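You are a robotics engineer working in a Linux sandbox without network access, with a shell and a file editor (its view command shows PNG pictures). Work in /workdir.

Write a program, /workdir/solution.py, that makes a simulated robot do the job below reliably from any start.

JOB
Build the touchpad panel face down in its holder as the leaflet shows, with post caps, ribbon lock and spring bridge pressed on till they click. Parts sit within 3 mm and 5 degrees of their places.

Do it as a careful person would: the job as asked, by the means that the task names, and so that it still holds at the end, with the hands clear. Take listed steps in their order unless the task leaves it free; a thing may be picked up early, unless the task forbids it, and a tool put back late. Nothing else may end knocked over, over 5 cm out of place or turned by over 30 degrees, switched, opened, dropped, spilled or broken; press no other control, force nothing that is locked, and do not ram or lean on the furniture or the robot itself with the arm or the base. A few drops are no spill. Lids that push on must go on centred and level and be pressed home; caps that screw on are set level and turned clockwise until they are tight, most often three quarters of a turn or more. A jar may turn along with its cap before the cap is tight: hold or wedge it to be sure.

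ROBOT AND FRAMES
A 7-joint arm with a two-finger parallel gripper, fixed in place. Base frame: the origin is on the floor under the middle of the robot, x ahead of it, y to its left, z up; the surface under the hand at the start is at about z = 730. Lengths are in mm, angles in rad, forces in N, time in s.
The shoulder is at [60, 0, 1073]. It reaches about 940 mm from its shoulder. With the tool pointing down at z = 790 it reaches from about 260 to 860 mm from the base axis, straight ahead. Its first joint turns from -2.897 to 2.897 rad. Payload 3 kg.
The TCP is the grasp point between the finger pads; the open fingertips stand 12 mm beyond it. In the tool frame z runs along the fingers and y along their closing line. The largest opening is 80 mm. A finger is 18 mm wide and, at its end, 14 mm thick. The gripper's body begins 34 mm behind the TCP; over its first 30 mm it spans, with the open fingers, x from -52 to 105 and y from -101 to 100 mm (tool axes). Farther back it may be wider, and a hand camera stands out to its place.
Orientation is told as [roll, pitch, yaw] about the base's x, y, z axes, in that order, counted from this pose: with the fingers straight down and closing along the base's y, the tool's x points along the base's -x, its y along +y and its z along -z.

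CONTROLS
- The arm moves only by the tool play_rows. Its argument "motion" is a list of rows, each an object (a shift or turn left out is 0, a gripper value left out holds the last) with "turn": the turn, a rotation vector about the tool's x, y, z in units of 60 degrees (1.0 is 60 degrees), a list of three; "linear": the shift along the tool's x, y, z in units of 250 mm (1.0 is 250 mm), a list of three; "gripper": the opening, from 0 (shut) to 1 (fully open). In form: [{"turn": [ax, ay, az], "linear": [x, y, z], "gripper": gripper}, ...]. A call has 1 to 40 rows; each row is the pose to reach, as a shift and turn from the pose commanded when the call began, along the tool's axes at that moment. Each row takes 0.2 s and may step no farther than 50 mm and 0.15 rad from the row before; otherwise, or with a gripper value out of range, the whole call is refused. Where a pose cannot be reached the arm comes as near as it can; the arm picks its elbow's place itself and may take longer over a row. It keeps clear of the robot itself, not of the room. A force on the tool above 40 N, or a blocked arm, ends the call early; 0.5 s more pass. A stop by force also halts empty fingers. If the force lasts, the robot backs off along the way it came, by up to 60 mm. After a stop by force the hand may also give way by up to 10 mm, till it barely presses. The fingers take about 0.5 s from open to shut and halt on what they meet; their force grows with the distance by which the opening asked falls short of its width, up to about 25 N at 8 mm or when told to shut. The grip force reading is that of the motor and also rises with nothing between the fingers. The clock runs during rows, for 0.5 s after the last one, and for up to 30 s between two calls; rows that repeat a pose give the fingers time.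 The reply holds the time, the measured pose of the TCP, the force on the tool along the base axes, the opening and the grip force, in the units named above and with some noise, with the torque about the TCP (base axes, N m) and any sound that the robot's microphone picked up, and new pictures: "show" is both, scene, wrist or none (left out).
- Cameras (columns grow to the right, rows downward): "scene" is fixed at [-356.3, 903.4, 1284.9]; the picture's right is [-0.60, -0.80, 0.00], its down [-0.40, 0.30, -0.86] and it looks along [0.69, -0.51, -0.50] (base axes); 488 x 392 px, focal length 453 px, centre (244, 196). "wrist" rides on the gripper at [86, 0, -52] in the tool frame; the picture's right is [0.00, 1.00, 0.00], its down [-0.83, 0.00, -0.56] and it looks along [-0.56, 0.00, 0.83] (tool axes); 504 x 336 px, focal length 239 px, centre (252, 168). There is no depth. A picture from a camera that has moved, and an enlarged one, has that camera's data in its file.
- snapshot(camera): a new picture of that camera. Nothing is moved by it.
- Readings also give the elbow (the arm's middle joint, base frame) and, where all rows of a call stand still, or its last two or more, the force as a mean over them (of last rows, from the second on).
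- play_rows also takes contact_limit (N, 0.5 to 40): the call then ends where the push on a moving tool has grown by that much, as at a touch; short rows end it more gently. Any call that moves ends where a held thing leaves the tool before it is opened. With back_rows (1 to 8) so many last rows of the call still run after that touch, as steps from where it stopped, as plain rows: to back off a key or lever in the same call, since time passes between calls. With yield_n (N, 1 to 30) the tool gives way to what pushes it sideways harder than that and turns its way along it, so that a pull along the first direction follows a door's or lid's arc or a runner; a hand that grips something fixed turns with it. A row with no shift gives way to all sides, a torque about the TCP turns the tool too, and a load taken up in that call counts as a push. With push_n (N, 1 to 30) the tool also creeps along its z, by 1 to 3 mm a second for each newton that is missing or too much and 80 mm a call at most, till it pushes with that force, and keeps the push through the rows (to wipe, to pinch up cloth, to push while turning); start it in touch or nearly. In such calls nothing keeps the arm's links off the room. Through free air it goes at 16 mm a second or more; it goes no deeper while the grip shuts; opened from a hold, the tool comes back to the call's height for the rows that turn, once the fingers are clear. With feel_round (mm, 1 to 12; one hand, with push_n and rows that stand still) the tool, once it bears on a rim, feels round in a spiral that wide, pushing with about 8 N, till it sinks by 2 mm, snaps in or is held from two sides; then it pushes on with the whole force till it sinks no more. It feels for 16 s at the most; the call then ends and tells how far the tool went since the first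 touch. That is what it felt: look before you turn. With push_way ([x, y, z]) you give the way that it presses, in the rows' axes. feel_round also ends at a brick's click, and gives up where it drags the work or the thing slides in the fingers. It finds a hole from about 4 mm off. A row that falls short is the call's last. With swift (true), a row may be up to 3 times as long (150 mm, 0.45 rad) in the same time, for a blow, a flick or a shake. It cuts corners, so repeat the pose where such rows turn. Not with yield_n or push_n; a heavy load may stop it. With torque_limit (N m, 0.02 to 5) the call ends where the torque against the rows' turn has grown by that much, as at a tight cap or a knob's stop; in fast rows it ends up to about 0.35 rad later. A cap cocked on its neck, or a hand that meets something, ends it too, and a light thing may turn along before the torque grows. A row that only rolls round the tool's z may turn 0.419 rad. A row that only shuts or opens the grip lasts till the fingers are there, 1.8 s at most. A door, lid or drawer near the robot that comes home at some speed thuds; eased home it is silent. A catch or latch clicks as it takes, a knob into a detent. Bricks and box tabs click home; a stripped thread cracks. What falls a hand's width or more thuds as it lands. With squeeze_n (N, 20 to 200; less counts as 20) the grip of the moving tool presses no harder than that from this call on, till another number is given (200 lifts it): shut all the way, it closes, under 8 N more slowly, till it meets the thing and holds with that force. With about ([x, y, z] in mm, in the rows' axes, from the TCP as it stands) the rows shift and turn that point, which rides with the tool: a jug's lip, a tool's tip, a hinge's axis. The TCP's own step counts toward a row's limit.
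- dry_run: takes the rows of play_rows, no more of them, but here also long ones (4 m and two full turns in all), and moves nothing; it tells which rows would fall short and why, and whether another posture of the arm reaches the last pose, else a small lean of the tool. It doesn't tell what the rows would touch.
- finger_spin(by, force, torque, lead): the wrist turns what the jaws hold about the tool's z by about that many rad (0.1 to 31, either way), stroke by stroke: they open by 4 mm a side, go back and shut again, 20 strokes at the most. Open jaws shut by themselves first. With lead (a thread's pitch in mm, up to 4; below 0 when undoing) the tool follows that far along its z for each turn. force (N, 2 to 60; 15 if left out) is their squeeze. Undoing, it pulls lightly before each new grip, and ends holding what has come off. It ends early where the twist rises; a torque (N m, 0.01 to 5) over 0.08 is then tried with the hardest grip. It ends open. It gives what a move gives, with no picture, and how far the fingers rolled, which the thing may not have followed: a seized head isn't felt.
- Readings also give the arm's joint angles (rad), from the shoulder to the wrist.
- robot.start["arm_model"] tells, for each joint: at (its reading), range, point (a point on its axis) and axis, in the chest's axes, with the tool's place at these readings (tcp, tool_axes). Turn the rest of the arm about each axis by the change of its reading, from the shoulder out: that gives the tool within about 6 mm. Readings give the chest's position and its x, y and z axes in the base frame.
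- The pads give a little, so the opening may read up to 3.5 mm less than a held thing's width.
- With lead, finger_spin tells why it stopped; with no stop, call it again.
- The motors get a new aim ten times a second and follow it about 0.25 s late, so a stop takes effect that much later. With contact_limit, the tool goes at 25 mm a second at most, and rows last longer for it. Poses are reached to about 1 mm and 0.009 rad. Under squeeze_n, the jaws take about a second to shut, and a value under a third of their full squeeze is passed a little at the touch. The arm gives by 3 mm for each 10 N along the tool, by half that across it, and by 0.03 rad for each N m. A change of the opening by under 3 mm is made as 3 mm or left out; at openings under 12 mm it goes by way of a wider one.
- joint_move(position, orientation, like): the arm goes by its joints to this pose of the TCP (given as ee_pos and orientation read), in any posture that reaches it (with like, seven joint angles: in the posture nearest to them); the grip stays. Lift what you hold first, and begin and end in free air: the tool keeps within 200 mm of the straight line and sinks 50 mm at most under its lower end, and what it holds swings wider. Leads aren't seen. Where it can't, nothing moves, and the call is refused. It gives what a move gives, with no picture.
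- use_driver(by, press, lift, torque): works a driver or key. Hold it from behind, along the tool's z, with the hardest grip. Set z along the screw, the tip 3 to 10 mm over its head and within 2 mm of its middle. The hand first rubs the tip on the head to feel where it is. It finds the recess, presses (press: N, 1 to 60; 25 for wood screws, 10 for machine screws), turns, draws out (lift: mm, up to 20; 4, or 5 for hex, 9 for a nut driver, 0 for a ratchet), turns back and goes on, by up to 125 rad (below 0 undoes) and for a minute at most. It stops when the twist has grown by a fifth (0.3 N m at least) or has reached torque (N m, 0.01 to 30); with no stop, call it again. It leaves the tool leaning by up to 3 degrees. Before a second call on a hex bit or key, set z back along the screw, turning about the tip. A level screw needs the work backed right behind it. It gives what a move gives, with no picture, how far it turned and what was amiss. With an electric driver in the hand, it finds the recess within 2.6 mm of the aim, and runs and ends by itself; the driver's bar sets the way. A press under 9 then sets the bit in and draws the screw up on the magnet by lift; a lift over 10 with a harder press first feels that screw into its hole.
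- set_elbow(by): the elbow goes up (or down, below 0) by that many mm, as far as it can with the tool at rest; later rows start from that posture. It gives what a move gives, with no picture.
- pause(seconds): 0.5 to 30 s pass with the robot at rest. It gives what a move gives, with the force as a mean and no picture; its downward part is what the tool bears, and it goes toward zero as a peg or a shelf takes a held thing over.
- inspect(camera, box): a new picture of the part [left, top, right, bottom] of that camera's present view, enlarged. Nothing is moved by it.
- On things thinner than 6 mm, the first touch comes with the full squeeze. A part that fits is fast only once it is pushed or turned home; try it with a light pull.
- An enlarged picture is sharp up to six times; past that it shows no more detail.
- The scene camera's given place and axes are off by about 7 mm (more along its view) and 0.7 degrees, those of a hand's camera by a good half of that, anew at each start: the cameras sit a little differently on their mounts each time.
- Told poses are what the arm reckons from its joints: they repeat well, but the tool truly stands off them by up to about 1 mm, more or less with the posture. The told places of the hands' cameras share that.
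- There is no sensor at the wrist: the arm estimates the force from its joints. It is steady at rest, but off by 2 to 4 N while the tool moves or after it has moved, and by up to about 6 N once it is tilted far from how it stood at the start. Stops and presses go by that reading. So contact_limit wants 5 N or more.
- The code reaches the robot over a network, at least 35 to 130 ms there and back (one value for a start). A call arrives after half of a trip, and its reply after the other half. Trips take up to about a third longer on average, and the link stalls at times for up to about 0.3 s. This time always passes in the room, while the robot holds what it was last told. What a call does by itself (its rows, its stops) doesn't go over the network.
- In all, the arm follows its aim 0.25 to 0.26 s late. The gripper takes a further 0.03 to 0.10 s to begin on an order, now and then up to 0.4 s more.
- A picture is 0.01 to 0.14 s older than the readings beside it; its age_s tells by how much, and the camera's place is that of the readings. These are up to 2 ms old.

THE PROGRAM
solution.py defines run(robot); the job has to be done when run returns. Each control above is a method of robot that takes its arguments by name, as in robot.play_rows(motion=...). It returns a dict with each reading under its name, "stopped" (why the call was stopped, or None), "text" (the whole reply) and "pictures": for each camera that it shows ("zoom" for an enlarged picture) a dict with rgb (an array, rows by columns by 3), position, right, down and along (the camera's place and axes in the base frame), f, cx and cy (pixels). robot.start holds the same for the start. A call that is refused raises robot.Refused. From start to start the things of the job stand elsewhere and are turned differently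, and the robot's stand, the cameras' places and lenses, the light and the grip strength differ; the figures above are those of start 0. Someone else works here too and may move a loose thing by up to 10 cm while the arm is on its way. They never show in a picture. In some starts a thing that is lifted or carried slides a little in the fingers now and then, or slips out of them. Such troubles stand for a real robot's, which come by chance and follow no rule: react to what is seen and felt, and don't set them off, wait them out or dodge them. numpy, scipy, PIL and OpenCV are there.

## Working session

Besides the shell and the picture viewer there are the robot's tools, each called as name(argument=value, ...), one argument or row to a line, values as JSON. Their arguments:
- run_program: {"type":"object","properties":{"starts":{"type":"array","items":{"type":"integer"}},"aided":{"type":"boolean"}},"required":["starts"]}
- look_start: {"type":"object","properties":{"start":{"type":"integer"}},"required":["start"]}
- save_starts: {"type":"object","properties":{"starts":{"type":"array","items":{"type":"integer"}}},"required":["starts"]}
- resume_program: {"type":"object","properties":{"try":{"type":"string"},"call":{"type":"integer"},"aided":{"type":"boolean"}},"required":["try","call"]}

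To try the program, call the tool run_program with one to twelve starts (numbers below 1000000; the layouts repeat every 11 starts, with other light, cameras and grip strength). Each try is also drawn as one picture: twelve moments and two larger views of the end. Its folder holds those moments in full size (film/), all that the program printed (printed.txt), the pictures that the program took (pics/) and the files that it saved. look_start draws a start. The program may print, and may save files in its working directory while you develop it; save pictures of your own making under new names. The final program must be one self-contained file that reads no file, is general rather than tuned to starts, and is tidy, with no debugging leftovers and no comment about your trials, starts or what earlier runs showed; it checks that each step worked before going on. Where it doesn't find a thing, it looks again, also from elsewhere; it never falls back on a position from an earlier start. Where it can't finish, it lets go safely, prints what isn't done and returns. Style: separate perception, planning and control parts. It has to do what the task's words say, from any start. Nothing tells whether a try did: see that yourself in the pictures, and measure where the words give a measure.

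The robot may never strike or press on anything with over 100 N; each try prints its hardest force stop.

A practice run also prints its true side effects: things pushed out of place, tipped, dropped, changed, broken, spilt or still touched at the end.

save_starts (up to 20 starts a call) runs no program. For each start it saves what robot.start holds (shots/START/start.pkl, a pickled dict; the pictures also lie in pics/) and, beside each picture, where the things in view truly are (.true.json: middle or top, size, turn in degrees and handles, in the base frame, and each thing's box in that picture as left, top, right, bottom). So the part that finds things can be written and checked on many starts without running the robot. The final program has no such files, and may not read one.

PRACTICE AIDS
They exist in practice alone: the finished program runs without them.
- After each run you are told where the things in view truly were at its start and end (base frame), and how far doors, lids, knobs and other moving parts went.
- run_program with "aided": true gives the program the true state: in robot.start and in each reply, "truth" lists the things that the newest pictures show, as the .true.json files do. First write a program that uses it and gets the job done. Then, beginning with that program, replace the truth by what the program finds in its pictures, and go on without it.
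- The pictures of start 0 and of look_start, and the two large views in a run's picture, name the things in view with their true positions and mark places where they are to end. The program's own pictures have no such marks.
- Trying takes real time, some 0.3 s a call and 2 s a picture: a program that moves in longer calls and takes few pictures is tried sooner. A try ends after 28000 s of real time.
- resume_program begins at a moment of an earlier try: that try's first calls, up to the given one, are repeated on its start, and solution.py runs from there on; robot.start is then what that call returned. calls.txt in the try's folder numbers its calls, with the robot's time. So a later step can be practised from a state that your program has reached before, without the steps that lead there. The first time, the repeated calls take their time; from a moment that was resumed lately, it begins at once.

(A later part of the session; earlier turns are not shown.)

run_program(
  starts=[34,35,36,37,38,40,41,42,43,44,45,46],
  aided=true,
)

```text
start 34: the program ran to its end; ended at 486 s after 370 calls; force stops 0; side effects: none; picture: runs/017_start34/film.png
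truly, at the start (base frame, mm): display lens middle [214.0, 591.0, 737.0], turned 73.0 degrees; touchpad middle [709.0, 273.0, 745.0], turned 166.0 degrees; backing plate middle [301.0, 727.0, 736.0], turned 83.0 degrees; circuit board middle [249.0, 387.0, 742.0], turned -60.0 degrees; grey spacer middle [424.0, 122.0, 738.0], turned 34.0 degrees; grey spacer middle [286.0, 510.0, 738.0], turned -55.0 degrees; grey spacer middle [600.0, 474.0, 738.0], turned 86.0 degrees; grey spacer middle [457.0, 194.0, 738.0], turned -81.0 degrees; door button middle [832.0, 178.0, 742.0], turned 145.0 degrees; button spring middle [781.0, -10.0, 738.0], turned -99.0 degrees; post cap middle [363.0, 259.0, 736.0], turned 156.0 degrees; post cap middle [634.0, -60.0, 736.0], turned -157.0 degrees; post cap middle [444.0, 252.0, 736.0], turned 24.0 degrees; post cap middle [556.0, 418.0, 736.0], turned 138.0 degrees; ribbon lock middle [689.0, 22.0, 737.0], turned -45.0 degrees; spring bridge middle [608.0, 163.0, 743.0], turned 93.0 degrees
truly, at the end (base frame, mm): display lens middle [422.0, 431.0, 743.0], turned -45.0 degrees; touchpad middle [476.0, 378.0, 752.0], turned -45.0 degrees; backing plate middle [465.0, 389.0, 750.0], turned -45.0 degrees; circuit board middle [465.0, 389.0, 773.0], turned -45.0 degrees; grey spacer middle [556.0, 360.0, 753.0], turned 66.0 degrees; grey spacer middle [435.0, 480.0, 753.0], turned 20.0 degrees; grey spacer middle [374.0, 419.0, 753.0], turned 85.0 degrees; grey spacer middle [495.0, 299.0, 753.0], turned -66.0 degrees; door button middle [643.0, 263.0, 742.0], turned 140.0 degrees; button spring middle [674.0, 204.0, 737.0], turned -48.0 degrees; post cap middle [432.0, 245.0, 737.0], turned -18.0 degrees; post cap middle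 [595.0, 43.0, 736.0], turned -112.0 degrees; post cap middle [318.0, 348.0, 736.0], turned -120.0 degrees; post cap middle [524.0, 397.0, 770.0], turned 55.0 degrees; ribbon lock middle [636.0, 50.0, 737.0], turned 82.0 degrees; spring bridge middle [597.0, 228.0, 746.0], turned -43.0 degrees

start 35: the program ran to its end; ended at 252 s after 219 calls; force stops 0; side effects: none; picture: runs/017_start35/film.png
truly, at the start (base frame, mm): display lens middle [550.0, 605.0, 737.0], turned -160.0 degrees; touchpad middle [739.0, -159.0, 745.0], turned 172.0 degrees; backing plate middle [691.0, 537.0, 736.0], turned -175.0 degrees; circuit board middle [477.0, 422.0, 742.0], turned 107.0 degrees; grey spacer middle [460.0, 551.0, 738.0], turned -138.0 degrees; grey spacer middle [469.0, 42.0, 738.0], turned 122.0 degrees; grey spacer middle [460.0, -85.0, 738.0], turned -66.0 degrees; grey spacer middle [630.0, 410.0, 738.0], turned 153.0 degrees; door button middle [666.0, -33.0, 742.0], turned -68.0 degrees; post cap middle [537.0, -87.0, 736.0], turned 42.0 degrees; post cap middle [571.0, -117.0, 736.0], turned -95.0 degrees; post cap middle [601.0, -217.0, 736.0], turned -52.0 degrees; post cap middle [484.0, -16.0, 736.0], turned -154.0 degrees; ribbon lock middle [611.0, -103.0, 737.0], turned -179.0 degrees; spring bridge middle [387.0, -85.0, 743.0], turned 8.0 degrees; panel frame middle [604.0, 160.0, 753.0], turned -90.0 degrees
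truly, at the end (base frame, mm): display lens middle [591.0, 337.0, 737.0], turned 89.0 degrees; touchpad middle [634.0, -20.0, 764.0], turned -97.0 degrees; backing plate middle [617.0, 356.0, 760.0], turned -90.0 degrees; circuit board middle [566.0, 236.0, 776.0], turned -92.0 degrees; grey spacer middle [460.0, 551.0, 738.0], turned -138.0 degrees; grey spacer middle [469.0, 42.0, 738.0], turned 122.0 degrees; grey spacer middle [460.0, -85.0, 738.0], turned -66.0 degrees; grey spacer middle [630.0, 410.0, 738.0], turned 153.0 degrees; door button middle [666.0, -33.0, 742.0], turned -68.0 degrees; post cap middle [537.0, -87.0, 736.0], turned 42.0 degrees; post cap middle [571.0, -117.0, 736.0], turned -95.0 degrees; post cap middle [484.0, -16.0, 736.0], turned -154.0 degrees; ribbon lock middle [611.0, 73.0, 746.0], turned 83.0 degrees; spring bridge middle [506.0, -5.0, 743.0], turned 45.0 degrees; panel frame middle [604.0, 160.0, 753.0], turned -90.0 degrees; leaflet middle [888.0, 160.0, 863.0], turned -90.0 degrees

start 36: the program ran to its end; ended at 367 s after 293 calls; force stops 1, the hardest at 57 N; side effects: none; picture: runs/017_start36/film.png
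truly, at the start (base frame, mm): display lens middle [35.0, 533.0, 737.0], turned 175.0 degrees; touchpad middle [618.0, 279.0, 745.0], turned -52.0 degrees; backing plate middle [259.0, 791.0, 736.0], turned 61.0 degrees; circuit board middle [179.0, 594.0, 742.0], turned 130.0 degrees; grey spacer middle [325.0, 297.0, 738.0], turned -162.0 degrees; grey spacer middle [357.0, 732.0, 738.0], turned 72.0 degrees; grey spacer middle [309.0, 391.0, 738.0], turned -51.0 degrees; grey spacer middle [347.0, 327.0, 738.0], turned 116.0 degrees; door button middle [695.0, 104.0, 742.0], turned -131.0 degrees; button spring middle [729.0, 217.0, 738.0], turned 92.0 degrees; post cap middle [521.0, 484.0, 736.0], turned 104.0 degrees; post cap middle [445.0, 138.0, 736.0], turned 138.0 degrees; post cap middle [455.0, 573.0, 736.0], turned -37.0 degrees; post cap middle [449.0, 243.0, 736.0], turned -129.0 degrees; ribbon lock middle [262.0, 316.0, 737.0], turned 126.0 degrees; spring bridge middle [555.0, 222.0, 743.0], turned 46.0 degrees
truly, at the end (base frame, mm):

start 37: the program ran to its end; ended at 534 s after 381 calls; force stops 0; side effects: none; picture: runs/017_start37/film.png
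truly, at the start (base frame, mm): display lens middle [82.0, 639.0, 737.0], turned -140.0 degrees; touchpad middle [790.0, 368.0, 745.0], turned 46.0 degrees; backing plate middle [322.0, 819.0, 736.0], turned 70.0 degrees; circuit board middle [257.0, 525.0, 742.0], turned -121.0 degrees; grey spacer middle [664.0, 499.0, 738.0], turned -90.0 degrees; grey spacer middle [411.0, 695.0, 738.0], turned 91.0 degrees; grey spacer middle [402.0, 436.0, 738.0], turned 145.0 degrees; grey spacer middle [422.0, 379.0, 738.0], turned 175.0 degrees; door button middle [549.0, 209.0, 742.0], turned -142.0 degrees; post cap middle [675.0, 261.0, 736.0], turned -158.0 degrees; post cap middle [600.0, 245.0, 736.0], turned -114.0 degrees; post cap middle [515.0, 637.0, 736.0], turned -47.0 degrees; ribbon lock middle [442.0, 255.0, 737.0], turned -150.0 degrees; spring bridge middle [769.0, 217.0, 743.0], turned 25.0 degrees
truly, at the end (base frame, mm): display lens middle [458.0, 537.0, 743.0], turned 135.0 degrees; touchpad middle [512.0, 483.0, 752.0], turned -45.0 degrees; backing plate middle [500.0, 496.0, 750.0], turned -45.0 degrees; circuit board middle [501.0, 495.0, 773.0], turned -45.0 degrees; grey spacer middle [591.0, 465.0, 753.0], turned -90.0 degrees; grey spacer middle [530.0, 405.0, 753.0], turned 75.0 degrees; grey spacer middle [410.0, 525.0, 753.0], turned -124.0 degrees; grey spacer middle [471.0, 586.0, 753.0], turned -95.0 degrees; door button middle [557.0, 247.0, 742.0], turned -45.0 degrees; post cap middle [626.0, 311.0, 736.0], turned -143.0 degrees; post cap middle [483.0, 556.0, 769.0], turned -99.0 degrees; post cap middle [359.0, 427.0, 736.0], turned -100.0 degrees; post cap middle [667.0, 477.0, 737.0], turned -78.0 degrees; ribbon lock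 middle [550.0, 376.0, 756.0], turned -135.0 degrees; spring bridge middle [643.0, 339.0, 746.0], turned 123.0 degrees; panel frame middle [526.0, 470.0, 753.0], turned -45.0 degrees

start 38: the program ran to its end; ended at 541 s after 398 calls; force stops 0; side effects: none; picture: runs/017_start38/film.png
truly, at the start (base frame, mm): display lens middle [389.0, 677.0, 737.0], turned -50.0 degrees; touchpad middle [689.0, 320.0, 745.0], turned -25.0 degrees; backing plate middle [305.0, 829.0, 736.0], turned 90.0 degrees; circuit board middle [202.0, 552.0, 742.0], turned -28.0 degrees; grey spacer middle [360.0, 420.0, 738.0], turned 22.0 degrees; grey spacer middle [401.0, 372.0, 738.0], turned 110.0 degrees; grey spacer middle [623.0, 258.0, 738.0], turned -140.0 degrees; grey spacer middle [497.0, 306.0, 738.0], turned 125.0 degrees; door button middle [824.0, 219.0, 742.0], turned 114.0 degrees; button spring middle [671.0, 145.0, 738.0], turned 97.0 degrees; post cap middle [553.0, 308.0, 736.0], turned -105.0 degrees; post cap middle [437.0, 422.0, 736.0], turned 27.0 degrees; post cap middle [510.0, 616.0, 736.0], turned -39.0 degrees; post cap middle [326.0, 388.0, 736.0], turned -11.0 degrees; ribbon lock middle [605.0, 541.0, 737.0], turned -156.0 degrees; spring bridge middle [547.0, 223.0, 743.0], turned -124.0 degrees
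truly, at the end (base frame, mm): display lens middle [423.0, 573.0, 743.0], turned -45.0 degrees; touchpad middle [477.0, 519.0, 752.0], turned -45.0 degrees; backing plate middle [465.0, 531.0, 750.0], turned -45.0 degrees; circuit board middle [466.0, 531.0, 773.0], turned -45.0 degrees; grey spacer middle [375.0, 560.0, 753.0], turned 9.0 degrees; grey spacer middle [436.0, 621.0, 753.0], turned -158.0 degrees; grey spacer middle [556.0, 501.0, 753.0], turned -124.0 degrees; grey spacer middle [495.0, 440.0, 753.0], turned 124.0 degrees; door button middle [616.0, 379.0, 743.0], turned 129.0 degrees; post cap middle [390.0, 350.0, 737.0], turned -8.0 degrees; post cap middle [344.0, 479.0, 736.0], turned 31.0 degrees; post cap middle [609.0, 583.0, 737.0], turned 163.0 degrees; post cap middle [349.0, 435.0, 736.0], turned -26.0 degrees; ribbon lock middle [597.0, 439.0, 747.0], turned 135.0 degrees; spring bridge middle [565.0, 373.0, 748.0], turned -44.0 degrees; panel frame middle [491.0, 505.0, 753.0], turned -45.0 degrees

start 40: the program ran to its end; ended at 485 s after 390 calls; force stops 0; side effects: none; picture: runs/017_start40/film.png
truly, at the start (base frame, mm): display lens middle [116.0, 657.0, 737.0], turned 57.0 degrees; touchpad middle [650.0, 213.0, 745.0], turned -144.0 degrees; backing plate middle [318.0, 804.0, 736.0], turned -17.0 degrees; circuit board middle [233.0, 570.0, 742.0], turned 53.0 degrees; grey spacer middle [117.0, 585.0, 738.0], turned -66.0 degrees; grey spacer middle [581.0, 643.0, 738.0], turned 50.0 degrees; grey spacer middle [436.0, 398.0, 738.0], turned -152.0 degrees; grey spacer middle [504.0, 649.0, 738.0], turned 9.0 degrees; door button middle [594.0, 309.0, 742.0], turned 124.0 degrees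; button spring middle [286.0, 478.0, 738.0], turned 100.0 degrees; post cap middle [390.0, 370.0, 736.0], turned -137.0 degrees; post cap middle [639.0, 531.0, 736.0], turned 67.0 degrees; post cap middle [746.0, 496.0, 736.0], turned -124.0 degrees; ribbon lock middle [378.0, 321.0, 737.0], turned 8.0 degrees; spring bridge middle [752.0, 91.0, 743.0], turned -158.0 degrees; blue plug middle [56.0, 782.0, 736.0], turned -45.0 degrees
truly, at the end (base frame, mm): display lens middle [422.0, 573.0, 743.0], turned -46.0 degrees; touchpad middle [476.0, 519.0, 752.0], turned -45.0 degrees; backing plate middle [465.0, 531.0, 750.0], turned -45.0 degrees; circuit board middle [465.0, 530.0, 773.0], turned -45.0 degrees; grey spacer middle [555.0, 501.0, 753.0], turned 52.0 degrees; grey spacer middle [435.0, 621.0, 753.0], turned -68.0 degrees; grey spacer middle [374.0, 561.0, 753.0], turned 81.0 degrees; door button middle [604.0, 345.0, 741.0], turned -35.0 degrees; button spring middle [398.0, 462.0, 738.0], turned 86.0 degrees; post cap middle [402.0, 437.0, 736.0], turned -138.0 degrees; post cap middle [474.0, 551.0, 769.0], turned 48.0 degrees; post cap middle [631.0, 335.0, 737.0], turned -108.0 degrees; post cap middle [581.0, 475.0, 747.0], turned -43.0 degrees; ribbon lock middle [435.0, 392.0, 737.0], turned -46.0 degrees; spring bridge middle [689.0, 200.0, 743.0], turned -44.0 degrees; panel frame middle [490.0, 505.0, 753.0], turned -45.0 degrees

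start 41: the program ran to its end; ended at 434 s after 344 calls; force stops 0; side effects: none; picture: runs/017_start41/film.png
truly, at the start (base frame, mm): display lens middle [462.0, 497.0, 737.0], turned 158.0 degrees; touchpad middle [648.0, -140.0, 745.0], turned 161.0 degrees; backing plate middle [663.0, 396.0, 736.0], turned -170.0 degrees; circuit board middle [483.0, 345.0, 742.0], turned -86.0 degrees; grey spacer middle [439.0, 113.0, 738.0], turned 57.0 degrees; grey spacer middle [482.0, -6.0, 738.0], turned 120.0 degrees; door button middle [543.0, -130.0, 742.0], turned 170.0 degrees; post cap middle [525.0, 15.0, 736.0], turned 66.0 degrees; post cap middle [545.0, 101.0, 736.0], turned -120.0 degrees; post cap middle [776.0, 133.0, 736.0], turned -79.0 degrees; ribbon lock middle [508.0, 152.0, 737.0], turned 172.0 degrees; spring bridge middle [637.0, -268.0, 743.0], turned -71.0 degrees
truly, at the end (base frame, mm): backing plate middle [654.0, 146.0, 750.0], turned -90.0 degrees; circuit board middle [655.0, 147.0, 773.0], turned -90.0 degrees; grey spacer middle [698.0, 62.0, 753.0], turned -71.0 degrees; door button middle [618.0, -59.0, 746.0], turned -84.0 degrees; post cap middle [564.0, 53.0, 736.0], turned 65.0 degrees; post cap middle [619.0, -100.0, 737.0], turned 112.0 degrees; post cap middle [620.0, 212.0, 769.0], turned 131.0 degrees; post cap middle [679.0, 148.0, 770.0], turned 85.0 degrees; ribbon lock middle [628.0, 131.0, 770.0], turned -174.0 degrees; spring bridge middle [641.0, -205.0, 743.0], turned -89.0 degrees; panel frame middle [654.0, 111.0, 753.0], turned -90.0 degrees; lead carton middle [1029.0, -290.0, 760.0], turned -85.0 degrees

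start 42: the program ran to its end; ended at 502 s after 357 calls; force stops 0; side effects: none; picture: runs/017_start42/film.png
truly, at the start (base frame, mm): display lens middle [11.0, 614.0, 737.0], turned -17.0 degrees; touchpad middle [672.0, 293.0, 745.0], turned 163.0 degrees; backing plate middle [257.0, 766.0, 736.0], turned 51.0 degrees; circuit board middle [164.0, 562.0, 742.0], turned 141.0 degrees; grey spacer middle [114.0, 481.0, 738.0], turned 175.0 degrees; grey spacer middle [417.0, 229.0, 738.0], turned -21.0 degrees; grey spacer middle [133.0, 429.0, 738.0], turned 105.0 degrees; grey spacer middle [571.0, 209.0, 738.0], turned -120.0 degrees; door button middle [559.0, 473.0, 742.0], turned 97.0 degrees; button spring middle [344.0, 217.0, 738.0], turned 120.0 degrees; post cap middle [511.0, 262.0, 736.0], turned -64.0 degrees; post cap middle [382.0, 310.0, 736.0], turned 127.0 degrees; post cap middle [236.0, 381.0, 736.0], turned -178.0 degrees; post cap middle [571.0, 127.0, 736.0], turned 58.0 degrees; ribbon lock middle [526.0, 92.0, 737.0], turned -1.0 degrees; spring bridge middle [718.0, 101.0, 743.0], turned -166.0 degrees
truly, at the end (base frame, mm): display lens middle [352.0, 501.0, 743.0], turned -45.0 degrees; touchpad middle [406.0, 448.0, 752.0], turned -45.0 degrees; backing plate middle [394.0, 460.0, 750.0], turned -45.0 degrees; circuit board middle [164.0, 562.0, 742.0], turned 141.0 degrees; grey spacer middle [244.0, 464.0, 738.0], turned 129.0 degrees; grey spacer middle [359.0, 358.0, 738.0], turned 84.0 degrees; grey spacer middle [330.0, 390.0, 738.0], turned 75.0 degrees; grey spacer middle [459.0, 523.0, 736.0], turned -94.0 degrees; door button middle [488.0, 393.0, 756.0], turned 141.0 degrees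; button spring middle [385.0, 263.0, 738.0], turned 136.0 degrees; post cap middle [438.0, 361.0, 747.0], turned -140.0 degrees; post cap middle [359.0, 501.0, 757.0], turned -49.0 degrees; post cap middle [247.0, 447.0, 736.0], turned -83.0 degrees; post cap middle [508.0, 367.0, 744.0], turned 66.0 degrees; ribbon lock middle [488.0, 235.0, 737.0], turned -45.0 degrees; spring bridge middle [557.0, 288.0, 743.0], turned -45.0 degrees

start 43: the program ran to its end; ended at 446 s after 353 calls; force stops 0; side effects: none; picture: runs/017_start43/film.png
truly, at the start (base frame, mm): display lens middle [-13.0, 567.0, 737.0], turned -116.0 degrees; touchpad middle [568.0, 212.0, 745.0], turned -128.0 degrees; backing plate middle [327.0, 717.0, 736.0], turned 5.0 degrees; circuit board middle [195.0, 532.0, 742.0], turned 123.0 degrees; grey spacer middle [493.0, 529.0, 738.0], turned 150.0 degrees; grey spacer middle [268.0, 374.0, 738.0], turned -92.0 degrees; grey spacer middle [351.0, 269.0, 738.0], turned 103.0 degrees; grey spacer middle [549.0, 469.0, 738.0], turned -67.0 degrees; door button middle [744.0, 140.0, 742.0], turned -130.0 degrees; button spring middle [879.0, 292.0, 738.0], turned 62.0 degrees; post cap middle [443.0, 566.0, 736.0], turned -97.0 degrees; post cap middle [386.0, 250.0, 736.0], turned -96.0 degrees; post cap middle [579.0, 73.0, 736.0], turned 7.0 degrees; post cap middle [604.0, 422.0, 736.0], turned -101.0 degrees; ribbon lock middle [672.0, 264.0, 737.0], turned -109.0 degrees; spring bridge middle [644.0, 38.0, 743.0], turned -81.0 degrees
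truly, at the end (base frame, mm): display lens middle [388.0, 467.0, 743.0], turned 134.0 degrees; touchpad middle [442.0, 413.0, 752.0], turned -45.0 degrees; backing plate middle [430.0, 426.0, 750.0], turned -45.0 degrees; circuit board middle [431.0, 425.0, 773.0], turned -45.0 degrees; grey spacer middle [340.0, 455.0, 753.0], turned -118.0 degrees; grey spacer middle [401.0, 516.0, 753.0], turned -19.0 degrees; grey spacer middle [521.0, 395.0, 753.0], turned 132.0 degrees; grey spacer middle [460.0, 334.0, 753.0], turned -67.0 degrees; door button middle [690.0, 184.0, 742.0], turned -45.0 degrees; button spring middle [665.0, 296.0, 738.0], turned -7.0 degrees; post cap middle [469.0, 603.0, 737.0], turned -164.0 degrees; post cap middle [432.0, 302.0, 736.0], turned -96.0 degrees; post cap middle [559.0, 181.0, 736.0], turned 82.0 degrees; post cap middle [468.0, 537.0, 737.0], turned -173.0 degrees; ribbon lock middle [604.0, 303.0, 737.0], turned -45.0 degrees; spring bridge middle [579.0, 196.0, 743.0], turned -46.0 degrees

start 44: the program ran to its end; ended at 461 s after 351 calls; force stops 0; side effects: none; picture: runs/017_start44/film.png
truly, at the start (base frame, mm): display lens middle [241.0, 592.0, 737.0], turned 75.0 degrees; touchpad middle [641.0, 350.0, 745.0], turned -137.0 degrees; backing plate middle [283.0, 810.0, 736.0], turned -48.0 degrees; circuit board middle [96.0, 582.0, 742.0], turned 134.0 degrees; grey spacer middle [234.0, 349.0, 738.0], turned 11.0 degrees; grey spacer middle [174.0, 639.0, 738.0], turned 27.0 degrees; grey spacer middle [533.0, 219.0, 738.0], turned -106.0 degrees; grey spacer middle [178.0, 465.0, 738.0], turned -37.0 degrees; door button middle [730.0, 271.0, 742.0], turned -16.0 degrees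; button spring middle [379.0, 309.0, 738.0], turned 77.0 degrees; post cap middle [625.0, 245.0, 736.0], turned -14.0 degrees; post cap middle [537.0, 120.0, 736.0], turned -29.0 degrees; post cap middle [276.0, 414.0, 736.0], turned -27.0 degrees; post cap middle [331.0, 239.0, 736.0], turned 96.0 degrees; ribbon lock middle [275.0, 327.0, 737.0], turned -74.0 degrees; spring bridge middle [652.0, 155.0, 743.0], turned -136.0 degrees
truly, at the end (base frame, mm): display lens middle [352.0, 502.0, 743.0], turned 135.0 degrees; touchpad middle [405.0, 449.0, 752.0], turned -45.0 degrees; backing plate middle [248.0, 745.0, 736.0], turned -46.0 degrees; circuit board middle [393.0, 460.0, 771.0], turned -45.0 degrees; grey spacer middle [424.0, 369.0, 751.0], turned -49.0 degrees; grey spacer middle [303.0, 490.0, 751.0], turned -4.0 degrees; grey spacer middle [484.0, 430.0, 751.0], turned -91.0 degrees; grey spacer middle [364.0, 551.0, 751.0], turned 22.0 degrees; door button middle [628.0, 309.0, 742.0], turned -44.0 degrees; button spring middle [453.0, 345.0, 748.0], turned 77.0 degrees; post cap middle [594.0, 262.0, 737.0], turned 80.0 degrees; post cap middle [475.0, 256.0, 736.0], turned 0.0 degrees; post cap middle [276.0, 414.0, 737.0], turned 159.0 degrees; post cap middle [349.0, 331.0, 737.0], turned -40.0 degrees; ribbon lock middle [415.0, 405.0, 771.0], turned -29.0 degrees; spring bridge middle [535.0, 306.0, 743.0], turned -45.0 degrees

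start 45: the program ran to its end; ended at 504 s after 364 calls; force stops 0; side effects: none; picture: runs/017_start45/film.png
truly, at the start (base frame, mm): display lens middle [214.0, 591.0, 737.0], turned 73.0 degrees; touchpad middle [709.0, 273.0, 745.0], turned 166.0 degrees; backing plate middle [301.0, 727.0, 736.0], turned 83.0 degrees; circuit board middle [249.0, 387.0, 742.0], turned -60.0 degrees; grey spacer middle [424.0, 122.0, 738.0], turned 34.0 degrees; grey spacer middle [286.0, 510.0, 738.0], turned -55.0 degrees; grey spacer middle [600.0, 474.0, 738.0], turned 86.0 degrees; grey spacer middle [457.0, 194.0, 738.0], turned -81.0 degrees; door button middle [832.0, 178.0, 742.0], turned 145.0 degrees; post cap middle [363.0, 259.0, 736.0], turned 156.0 degrees; post cap middle [634.0, -60.0, 736.0], turned -157.0 degrees; post cap middle [444.0, 252.0, 736.0], turned 24.0 degrees; post cap middle [556.0, 418.0, 736.0], turned 138.0 degrees; ribbon lock middle [689.0, 22.0, 737.0], turned -45.0 degrees; spring bridge middle [608.0, 163.0, 743.0], turned 93.0 degrees; panel frame middle [491.0, 363.0, 753.0], turned -45.0 degrees
truly, at the end (base frame, mm): display lens middle [423.0, 431.0, 743.0], turned -45.0 degrees; touchpad middle [477.0, 377.0, 752.0], turned -45.0 degrees; backing plate middle [466.0, 390.0, 750.0], turned -45.0 degrees; circuit board middle [466.0, 389.0, 773.0], turned -45.0 degrees; grey spacer middle [556.0, 359.0, 753.0], turned 65.0 degrees; grey spacer middle [436.0, 480.0, 753.0], turned 21.0 degrees; grey spacer middle [375.0, 419.0, 753.0], turned 175.0 degrees; grey spacer middle [495.0, 298.0, 753.0], turned -67.0 degrees; door button middle [738.0, 217.0, 742.0], turned 135.0 degrees; post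 cap middle [432.0, 390.0, 769.0], turned -81.0 degrees; post cap middle [558.0, 138.0, 736.0], turned -112.0 degrees; post cap middle [394.0, 356.0, 742.0], turned 24.0 degrees; post cap middle [550.0, 368.0, 770.0], turned 53.0 degrees; ribbon lock middle [645.0, 103.0, 737.0], turned -45.0 degrees; spring bridge middle [571.0, 268.0, 762.0], turned 135.0 degrees; panel frame middle [491.0, 364.0, 753.0], turned -45.0 degrees

start 46: the program ran to its end; ended at 449 s after 333 calls; force stops 0; side effects: none; picture: runs/017_start46/film.png
truly, at the start (base frame, mm): display lens middle [550.0, 606.0, 737.0], turned -160.0 degrees; touchpad middle [739.0, -158.0, 745.0], turned 172.0 degrees; backing plate middle [691.0, 537.0, 736.0], turned -175.0 degrees; circuit board middle [476.0, 422.0, 742.0], turned 108.0 degrees; grey spacer middle [460.0, 551.0, 738.0], turned -138.0 degrees; grey spacer middle [469.0, 43.0, 738.0], turned 122.0 degrees; grey spacer middle [460.0, -85.0, 738.0], turned -66.0 degrees; grey spacer middle [629.0, 410.0, 738.0], turned 153.0 degrees; door button middle [666.0, -33.0, 742.0], turned -68.0 degrees; button spring middle [409.0, -216.0, 738.0], turned -32.0 degrees; post cap middle [537.0, -87.0, 736.0], turned 42.0 degrees; post cap middle [571.0, -117.0, 736.0], turned -95.0 degrees; post cap middle [601.0, -217.0, 736.0], turned -52.0 degrees; post cap middle [484.0, -16.0, 736.0], turned -154.0 degrees; ribbon lock middle [611.0, -103.0, 737.0], turned -179.0 degrees; spring bridge middle [387.0, -85.0, 743.0], turned 8.0 degrees
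truly, at the end (base frame, mm): display lens middle [604.0, 256.0, 743.0], turned 90.0 degrees; touchpad middle [605.0, 179.0, 752.0], turned -90.0 degrees; backing plate middle [604.0, 196.0, 750.0], turned -90.0 degrees; circuit board middle [605.0, 196.0, 773.0], turned -90.0 degrees; grey spacer middle [562.0, 110.0, 753.0], turned 148.0 degrees; grey spacer middle [562.0, 281.0, 753.0], turned -148.0 degrees; grey spacer middle [647.0, 111.0, 753.0], turned -51.0 degrees; grey spacer middle [648.0, 281.0, 753.0], turned -150.0 degrees; door button middle [658.0, -18.0, 742.0], turned -92.0 degrees; button spring middle [409.0, -216.0, 738.0], turned -32.0 degrees; post cap middle [626.0, 188.0, 770.0], turned 90.0 degrees; post cap middle [545.0, -36.0, 736.0], turned -125.0 degrees; post cap middle [619.0, -132.0, 736.0], turned 52.0 degrees; post cap middle [503.0, 239.0, 737.0], turned -104.0 degrees; ribbon lock middle [607.0, 57.0, 743.0], turned -96.0 degrees; spring bridge middle [516.0, 27.0, 743.0], turned 180.0 degrees
```

```bash
cd /workdir; cat runs/017_*/log.txt | grep "^FELL" | sed 's/\. / /g; s/\.\]/]/g; s/  */ /g; s/ yaw [-0-9.]*//; s/\.0//g; s/FELL //; s/tilt /t/' | sort | awk '{k=$1" "$2; $1="";$2=""; a[k]=a[k] ";" $0} END{for(k in a) print k, a[k]}' | sed 's/from \[\([^]]*\) [-0-9]*\]/(\1)/g; s/ \[7[0-9]*, 7[0-9]*\]//g' | cut -c1-2400; grep -h "DROPPED\|CRASH\|FAIL" runs/017_*/log.txt | cut -c1-150; grep -l DROPPED runs/017*/log.txt
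```

```text
touchpad from ;  [189 50 74] v 57 to [180 30 29] t22 [727, 800]
ribbon lock ;  ( 16 -22) v 164 to [-21 -26 33] t180;  ( 3 -83) v 110 UNSEEN;  ( 39 -110) v 79 to [ 41 -118 2] t0;  (148 31) v 129 to [173 38 1] t0;  (177 -88) v 90 to [189 -93 1] t0;  (228 -58) v 130 to [ 324 -120 1] t180;  (24 -8) v 103 to [ 17 -24 36] t23;  (273 -70) v 178 to [293 -75 2] t0;  (28 -6) v 30 to [ 83 -49 20] t112;  (87 2) v 79 to [103 3 7] t0;  (88 22) v 115 to [121 30 12] t0;  (99 2) v 76 to [87 7 11] t166
post cap ;  ( -61 -123) v 135 to [ -51 -149 1] t0;  ( 169 -116) v 133 UNSEEN;  ( 185 -103) v 182 to [ 207 -112 1] t0;  ( 282 -146) v 106 to [ 300 -154 0] t0;  ( 50 -59) v 164 to [ 52 -85 0] t0;  ( 51 -47) v 72 to [ 57 -90 -1] t0;  ( 66 -45) v 98 to [66 -8 11] t90;  ( 78 -54) v 135 to [ 39 -180 2] t90;  (-10 75) v 69 to [ 28 140 2] t90;  (-100 1) v 187 to [-60 -22 34] t180;  (-103 36) v 75 to [-92 31 33] t0;  (-105 -49) v 110 to [-111 -132 0] t180;  (-106 -48) v 141 to [ -85 -122 1] t0;  (-108 -71) v 108 UNSEEN;  (-110 -93) v 139 to [-132 -113 0] t180;  (-112 47) v 42 to [-89 106 1] t90;  (-113 36) v 112 to [-90 5 21] t90;  (-121 -40) v 36 to [ -88 -148 0] t180;  (-125 39) v 131 to [-135 154 1] t90;  (-18 -85) v 136 to [ 23 -123 2] t90;  (-18 55) v 161 UNSEEN;  (-26 -94) v 175 to [ -14 -110 1] t0;  (-52 -61) v 133 to [ -79 -101 1] t90;  (-55 11) v 85 to [-44 21 34] t0;  (-55 23) v 111 to [-28 22 34] t90;  (-61 -28) v 106 to [-102 -34 32] t180;  (-61 -68) v 75 to [-63 -73 7] t180;  (-7 32) v 76 UNSEEN;  (-70 -59) v 121 to [ 42 -125 1] t90;  (-78 18) v 179 UNSEEN;  (-89 12) v 71 to [-38 25 33] t90;  (131 31) v 124 to [245 1 2] t90;  (138 -27) v 111 to [185 -38 0] t90;  (145 -80) v 172 to [165 -87 1] t0;  (160 -42) v 122 to [183 -42 0] t0;  (173 -34) v 214 to [200 -16 2] t90;  (187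 -38) v 135 to [196 -59 0] t180;  (216 -72) v 132 to [228 -80 0] t0;  (241 16) v 199 to [292 15 0] t180;  (34 45) v 87 to [39 45 35] t90;  (35 45) v 142 to [ 1 47 34] t90;  (59 48) v 148 to [86 44 12] t90;  (71 31) v 119 to [110 14 8] t72;  (99 55) v 184 to [ 95 105 1] t90
door button ;  ( 166 -112) v 219 to [ 179 -136 6] t0;  (123 2) v 155 to [173 1 11] t8;  (149 -28) v 51 to [194 -32 6] t138;  (156 23) v 113 to [177 34 7] t3;  (159 41) v 214 to [178 54 6] t0;  (185 -67) v 213 to [169 -36 9] t10;  (217 51) v 109 to [236 58 7] t0;  (231 -15) v 157 UNSEEN;  (243 58) v 210 to [279 71 7] t0;  (290 14) v 207 to [318 14 6] t0;  (96 15) v 76 to [78 19 20] t10
backing plate ;  (-161 17) v 167 to [-196 15 24] t14
spring bridge ;  (113 -6) v 178 to [171 -21 10] t170;  (116 -8) v 61 to [124 -11 27] t0;  (130 -35) v 129 to [146 -40 13] t78;  (134 -52) v 219 to [133 -88 7] t180;  (137 -1) v 181 to [175 -10 10] t19;  (142 -64) v 128 to [164 -98 8] t0;  (157 -8) v 165 to [172 -9 8] t0;  (176 -6) v 154 to [200 -7 7] t0;  (220 -50) v 67 to [231 -56 7] t0;  (290 -11) v 222 to [315 -13 6] t0;  (317 -62) v 222 to [357 -74 8] t0
display lens ;  (-155 -9) v 161 to [-177 -12 2] t0
button spring ;  ( 89 -29) v 99 to [ 86 -40 13] t0;  ( 99 -123) v 192 to [ 96 -146 2] t0;  (-23 -90) v 70 to [-34 -95 3] t0;  (157 9) v 105 to [176 13 2] t0;  (205 68) v 199 to [221 76 2] t0;  (227 -21) v 77 to [243 16 1] t90;  (280 43) v 85 UNSEEN;  (285 -84) v 70 to [294 -88 3] t0;  (307 -34) v 62 to [315 -35 3] t0;  (97 9) v 37 to [ 90 -19 6] t90
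circuit board ;  (-87 -29) v 144 to [-76 -38 41] t9 [748, 803]
grey spacer ;  (-13 -86) v 215 to [ 11 -97 2] t0;  (-138 -98) v 57 to [-146 -103 2] t0;  (-21 -89) v 77 to [-33 -95 2] t0;  (-51 25) v 126 to [-35 91 0] t90
FAIL the display lens could not be gripped
FAIL the door button is gone
FAIL the button spring could not be picked up
FAIL the button spring could not be picked up
DROPPED display lens the held thing left the tool; the commanded pose is now the measured one [221.8 538.  800. ]
FAIL the display lens slipped out of the fingers
FAIL the spring bridge could not be gripped
FAIL the spring bridge could not be gripped
FAIL the touchpad could not be gripped
FAIL the touchpad could not be gripped
DROPPED backing plate stopped in row 4: the held thing left the tool; the commanded pose is now the measured one [248.1 743.7 794.5]
FAIL the backing plate slipped out of the fingers
FAIL the circuit board could not be gripped
FAIL the button spring cannot be reached
FAIL the button spring cannot be reached
runs/017_start36/log.txt
runs/017_start44/log.txt
```

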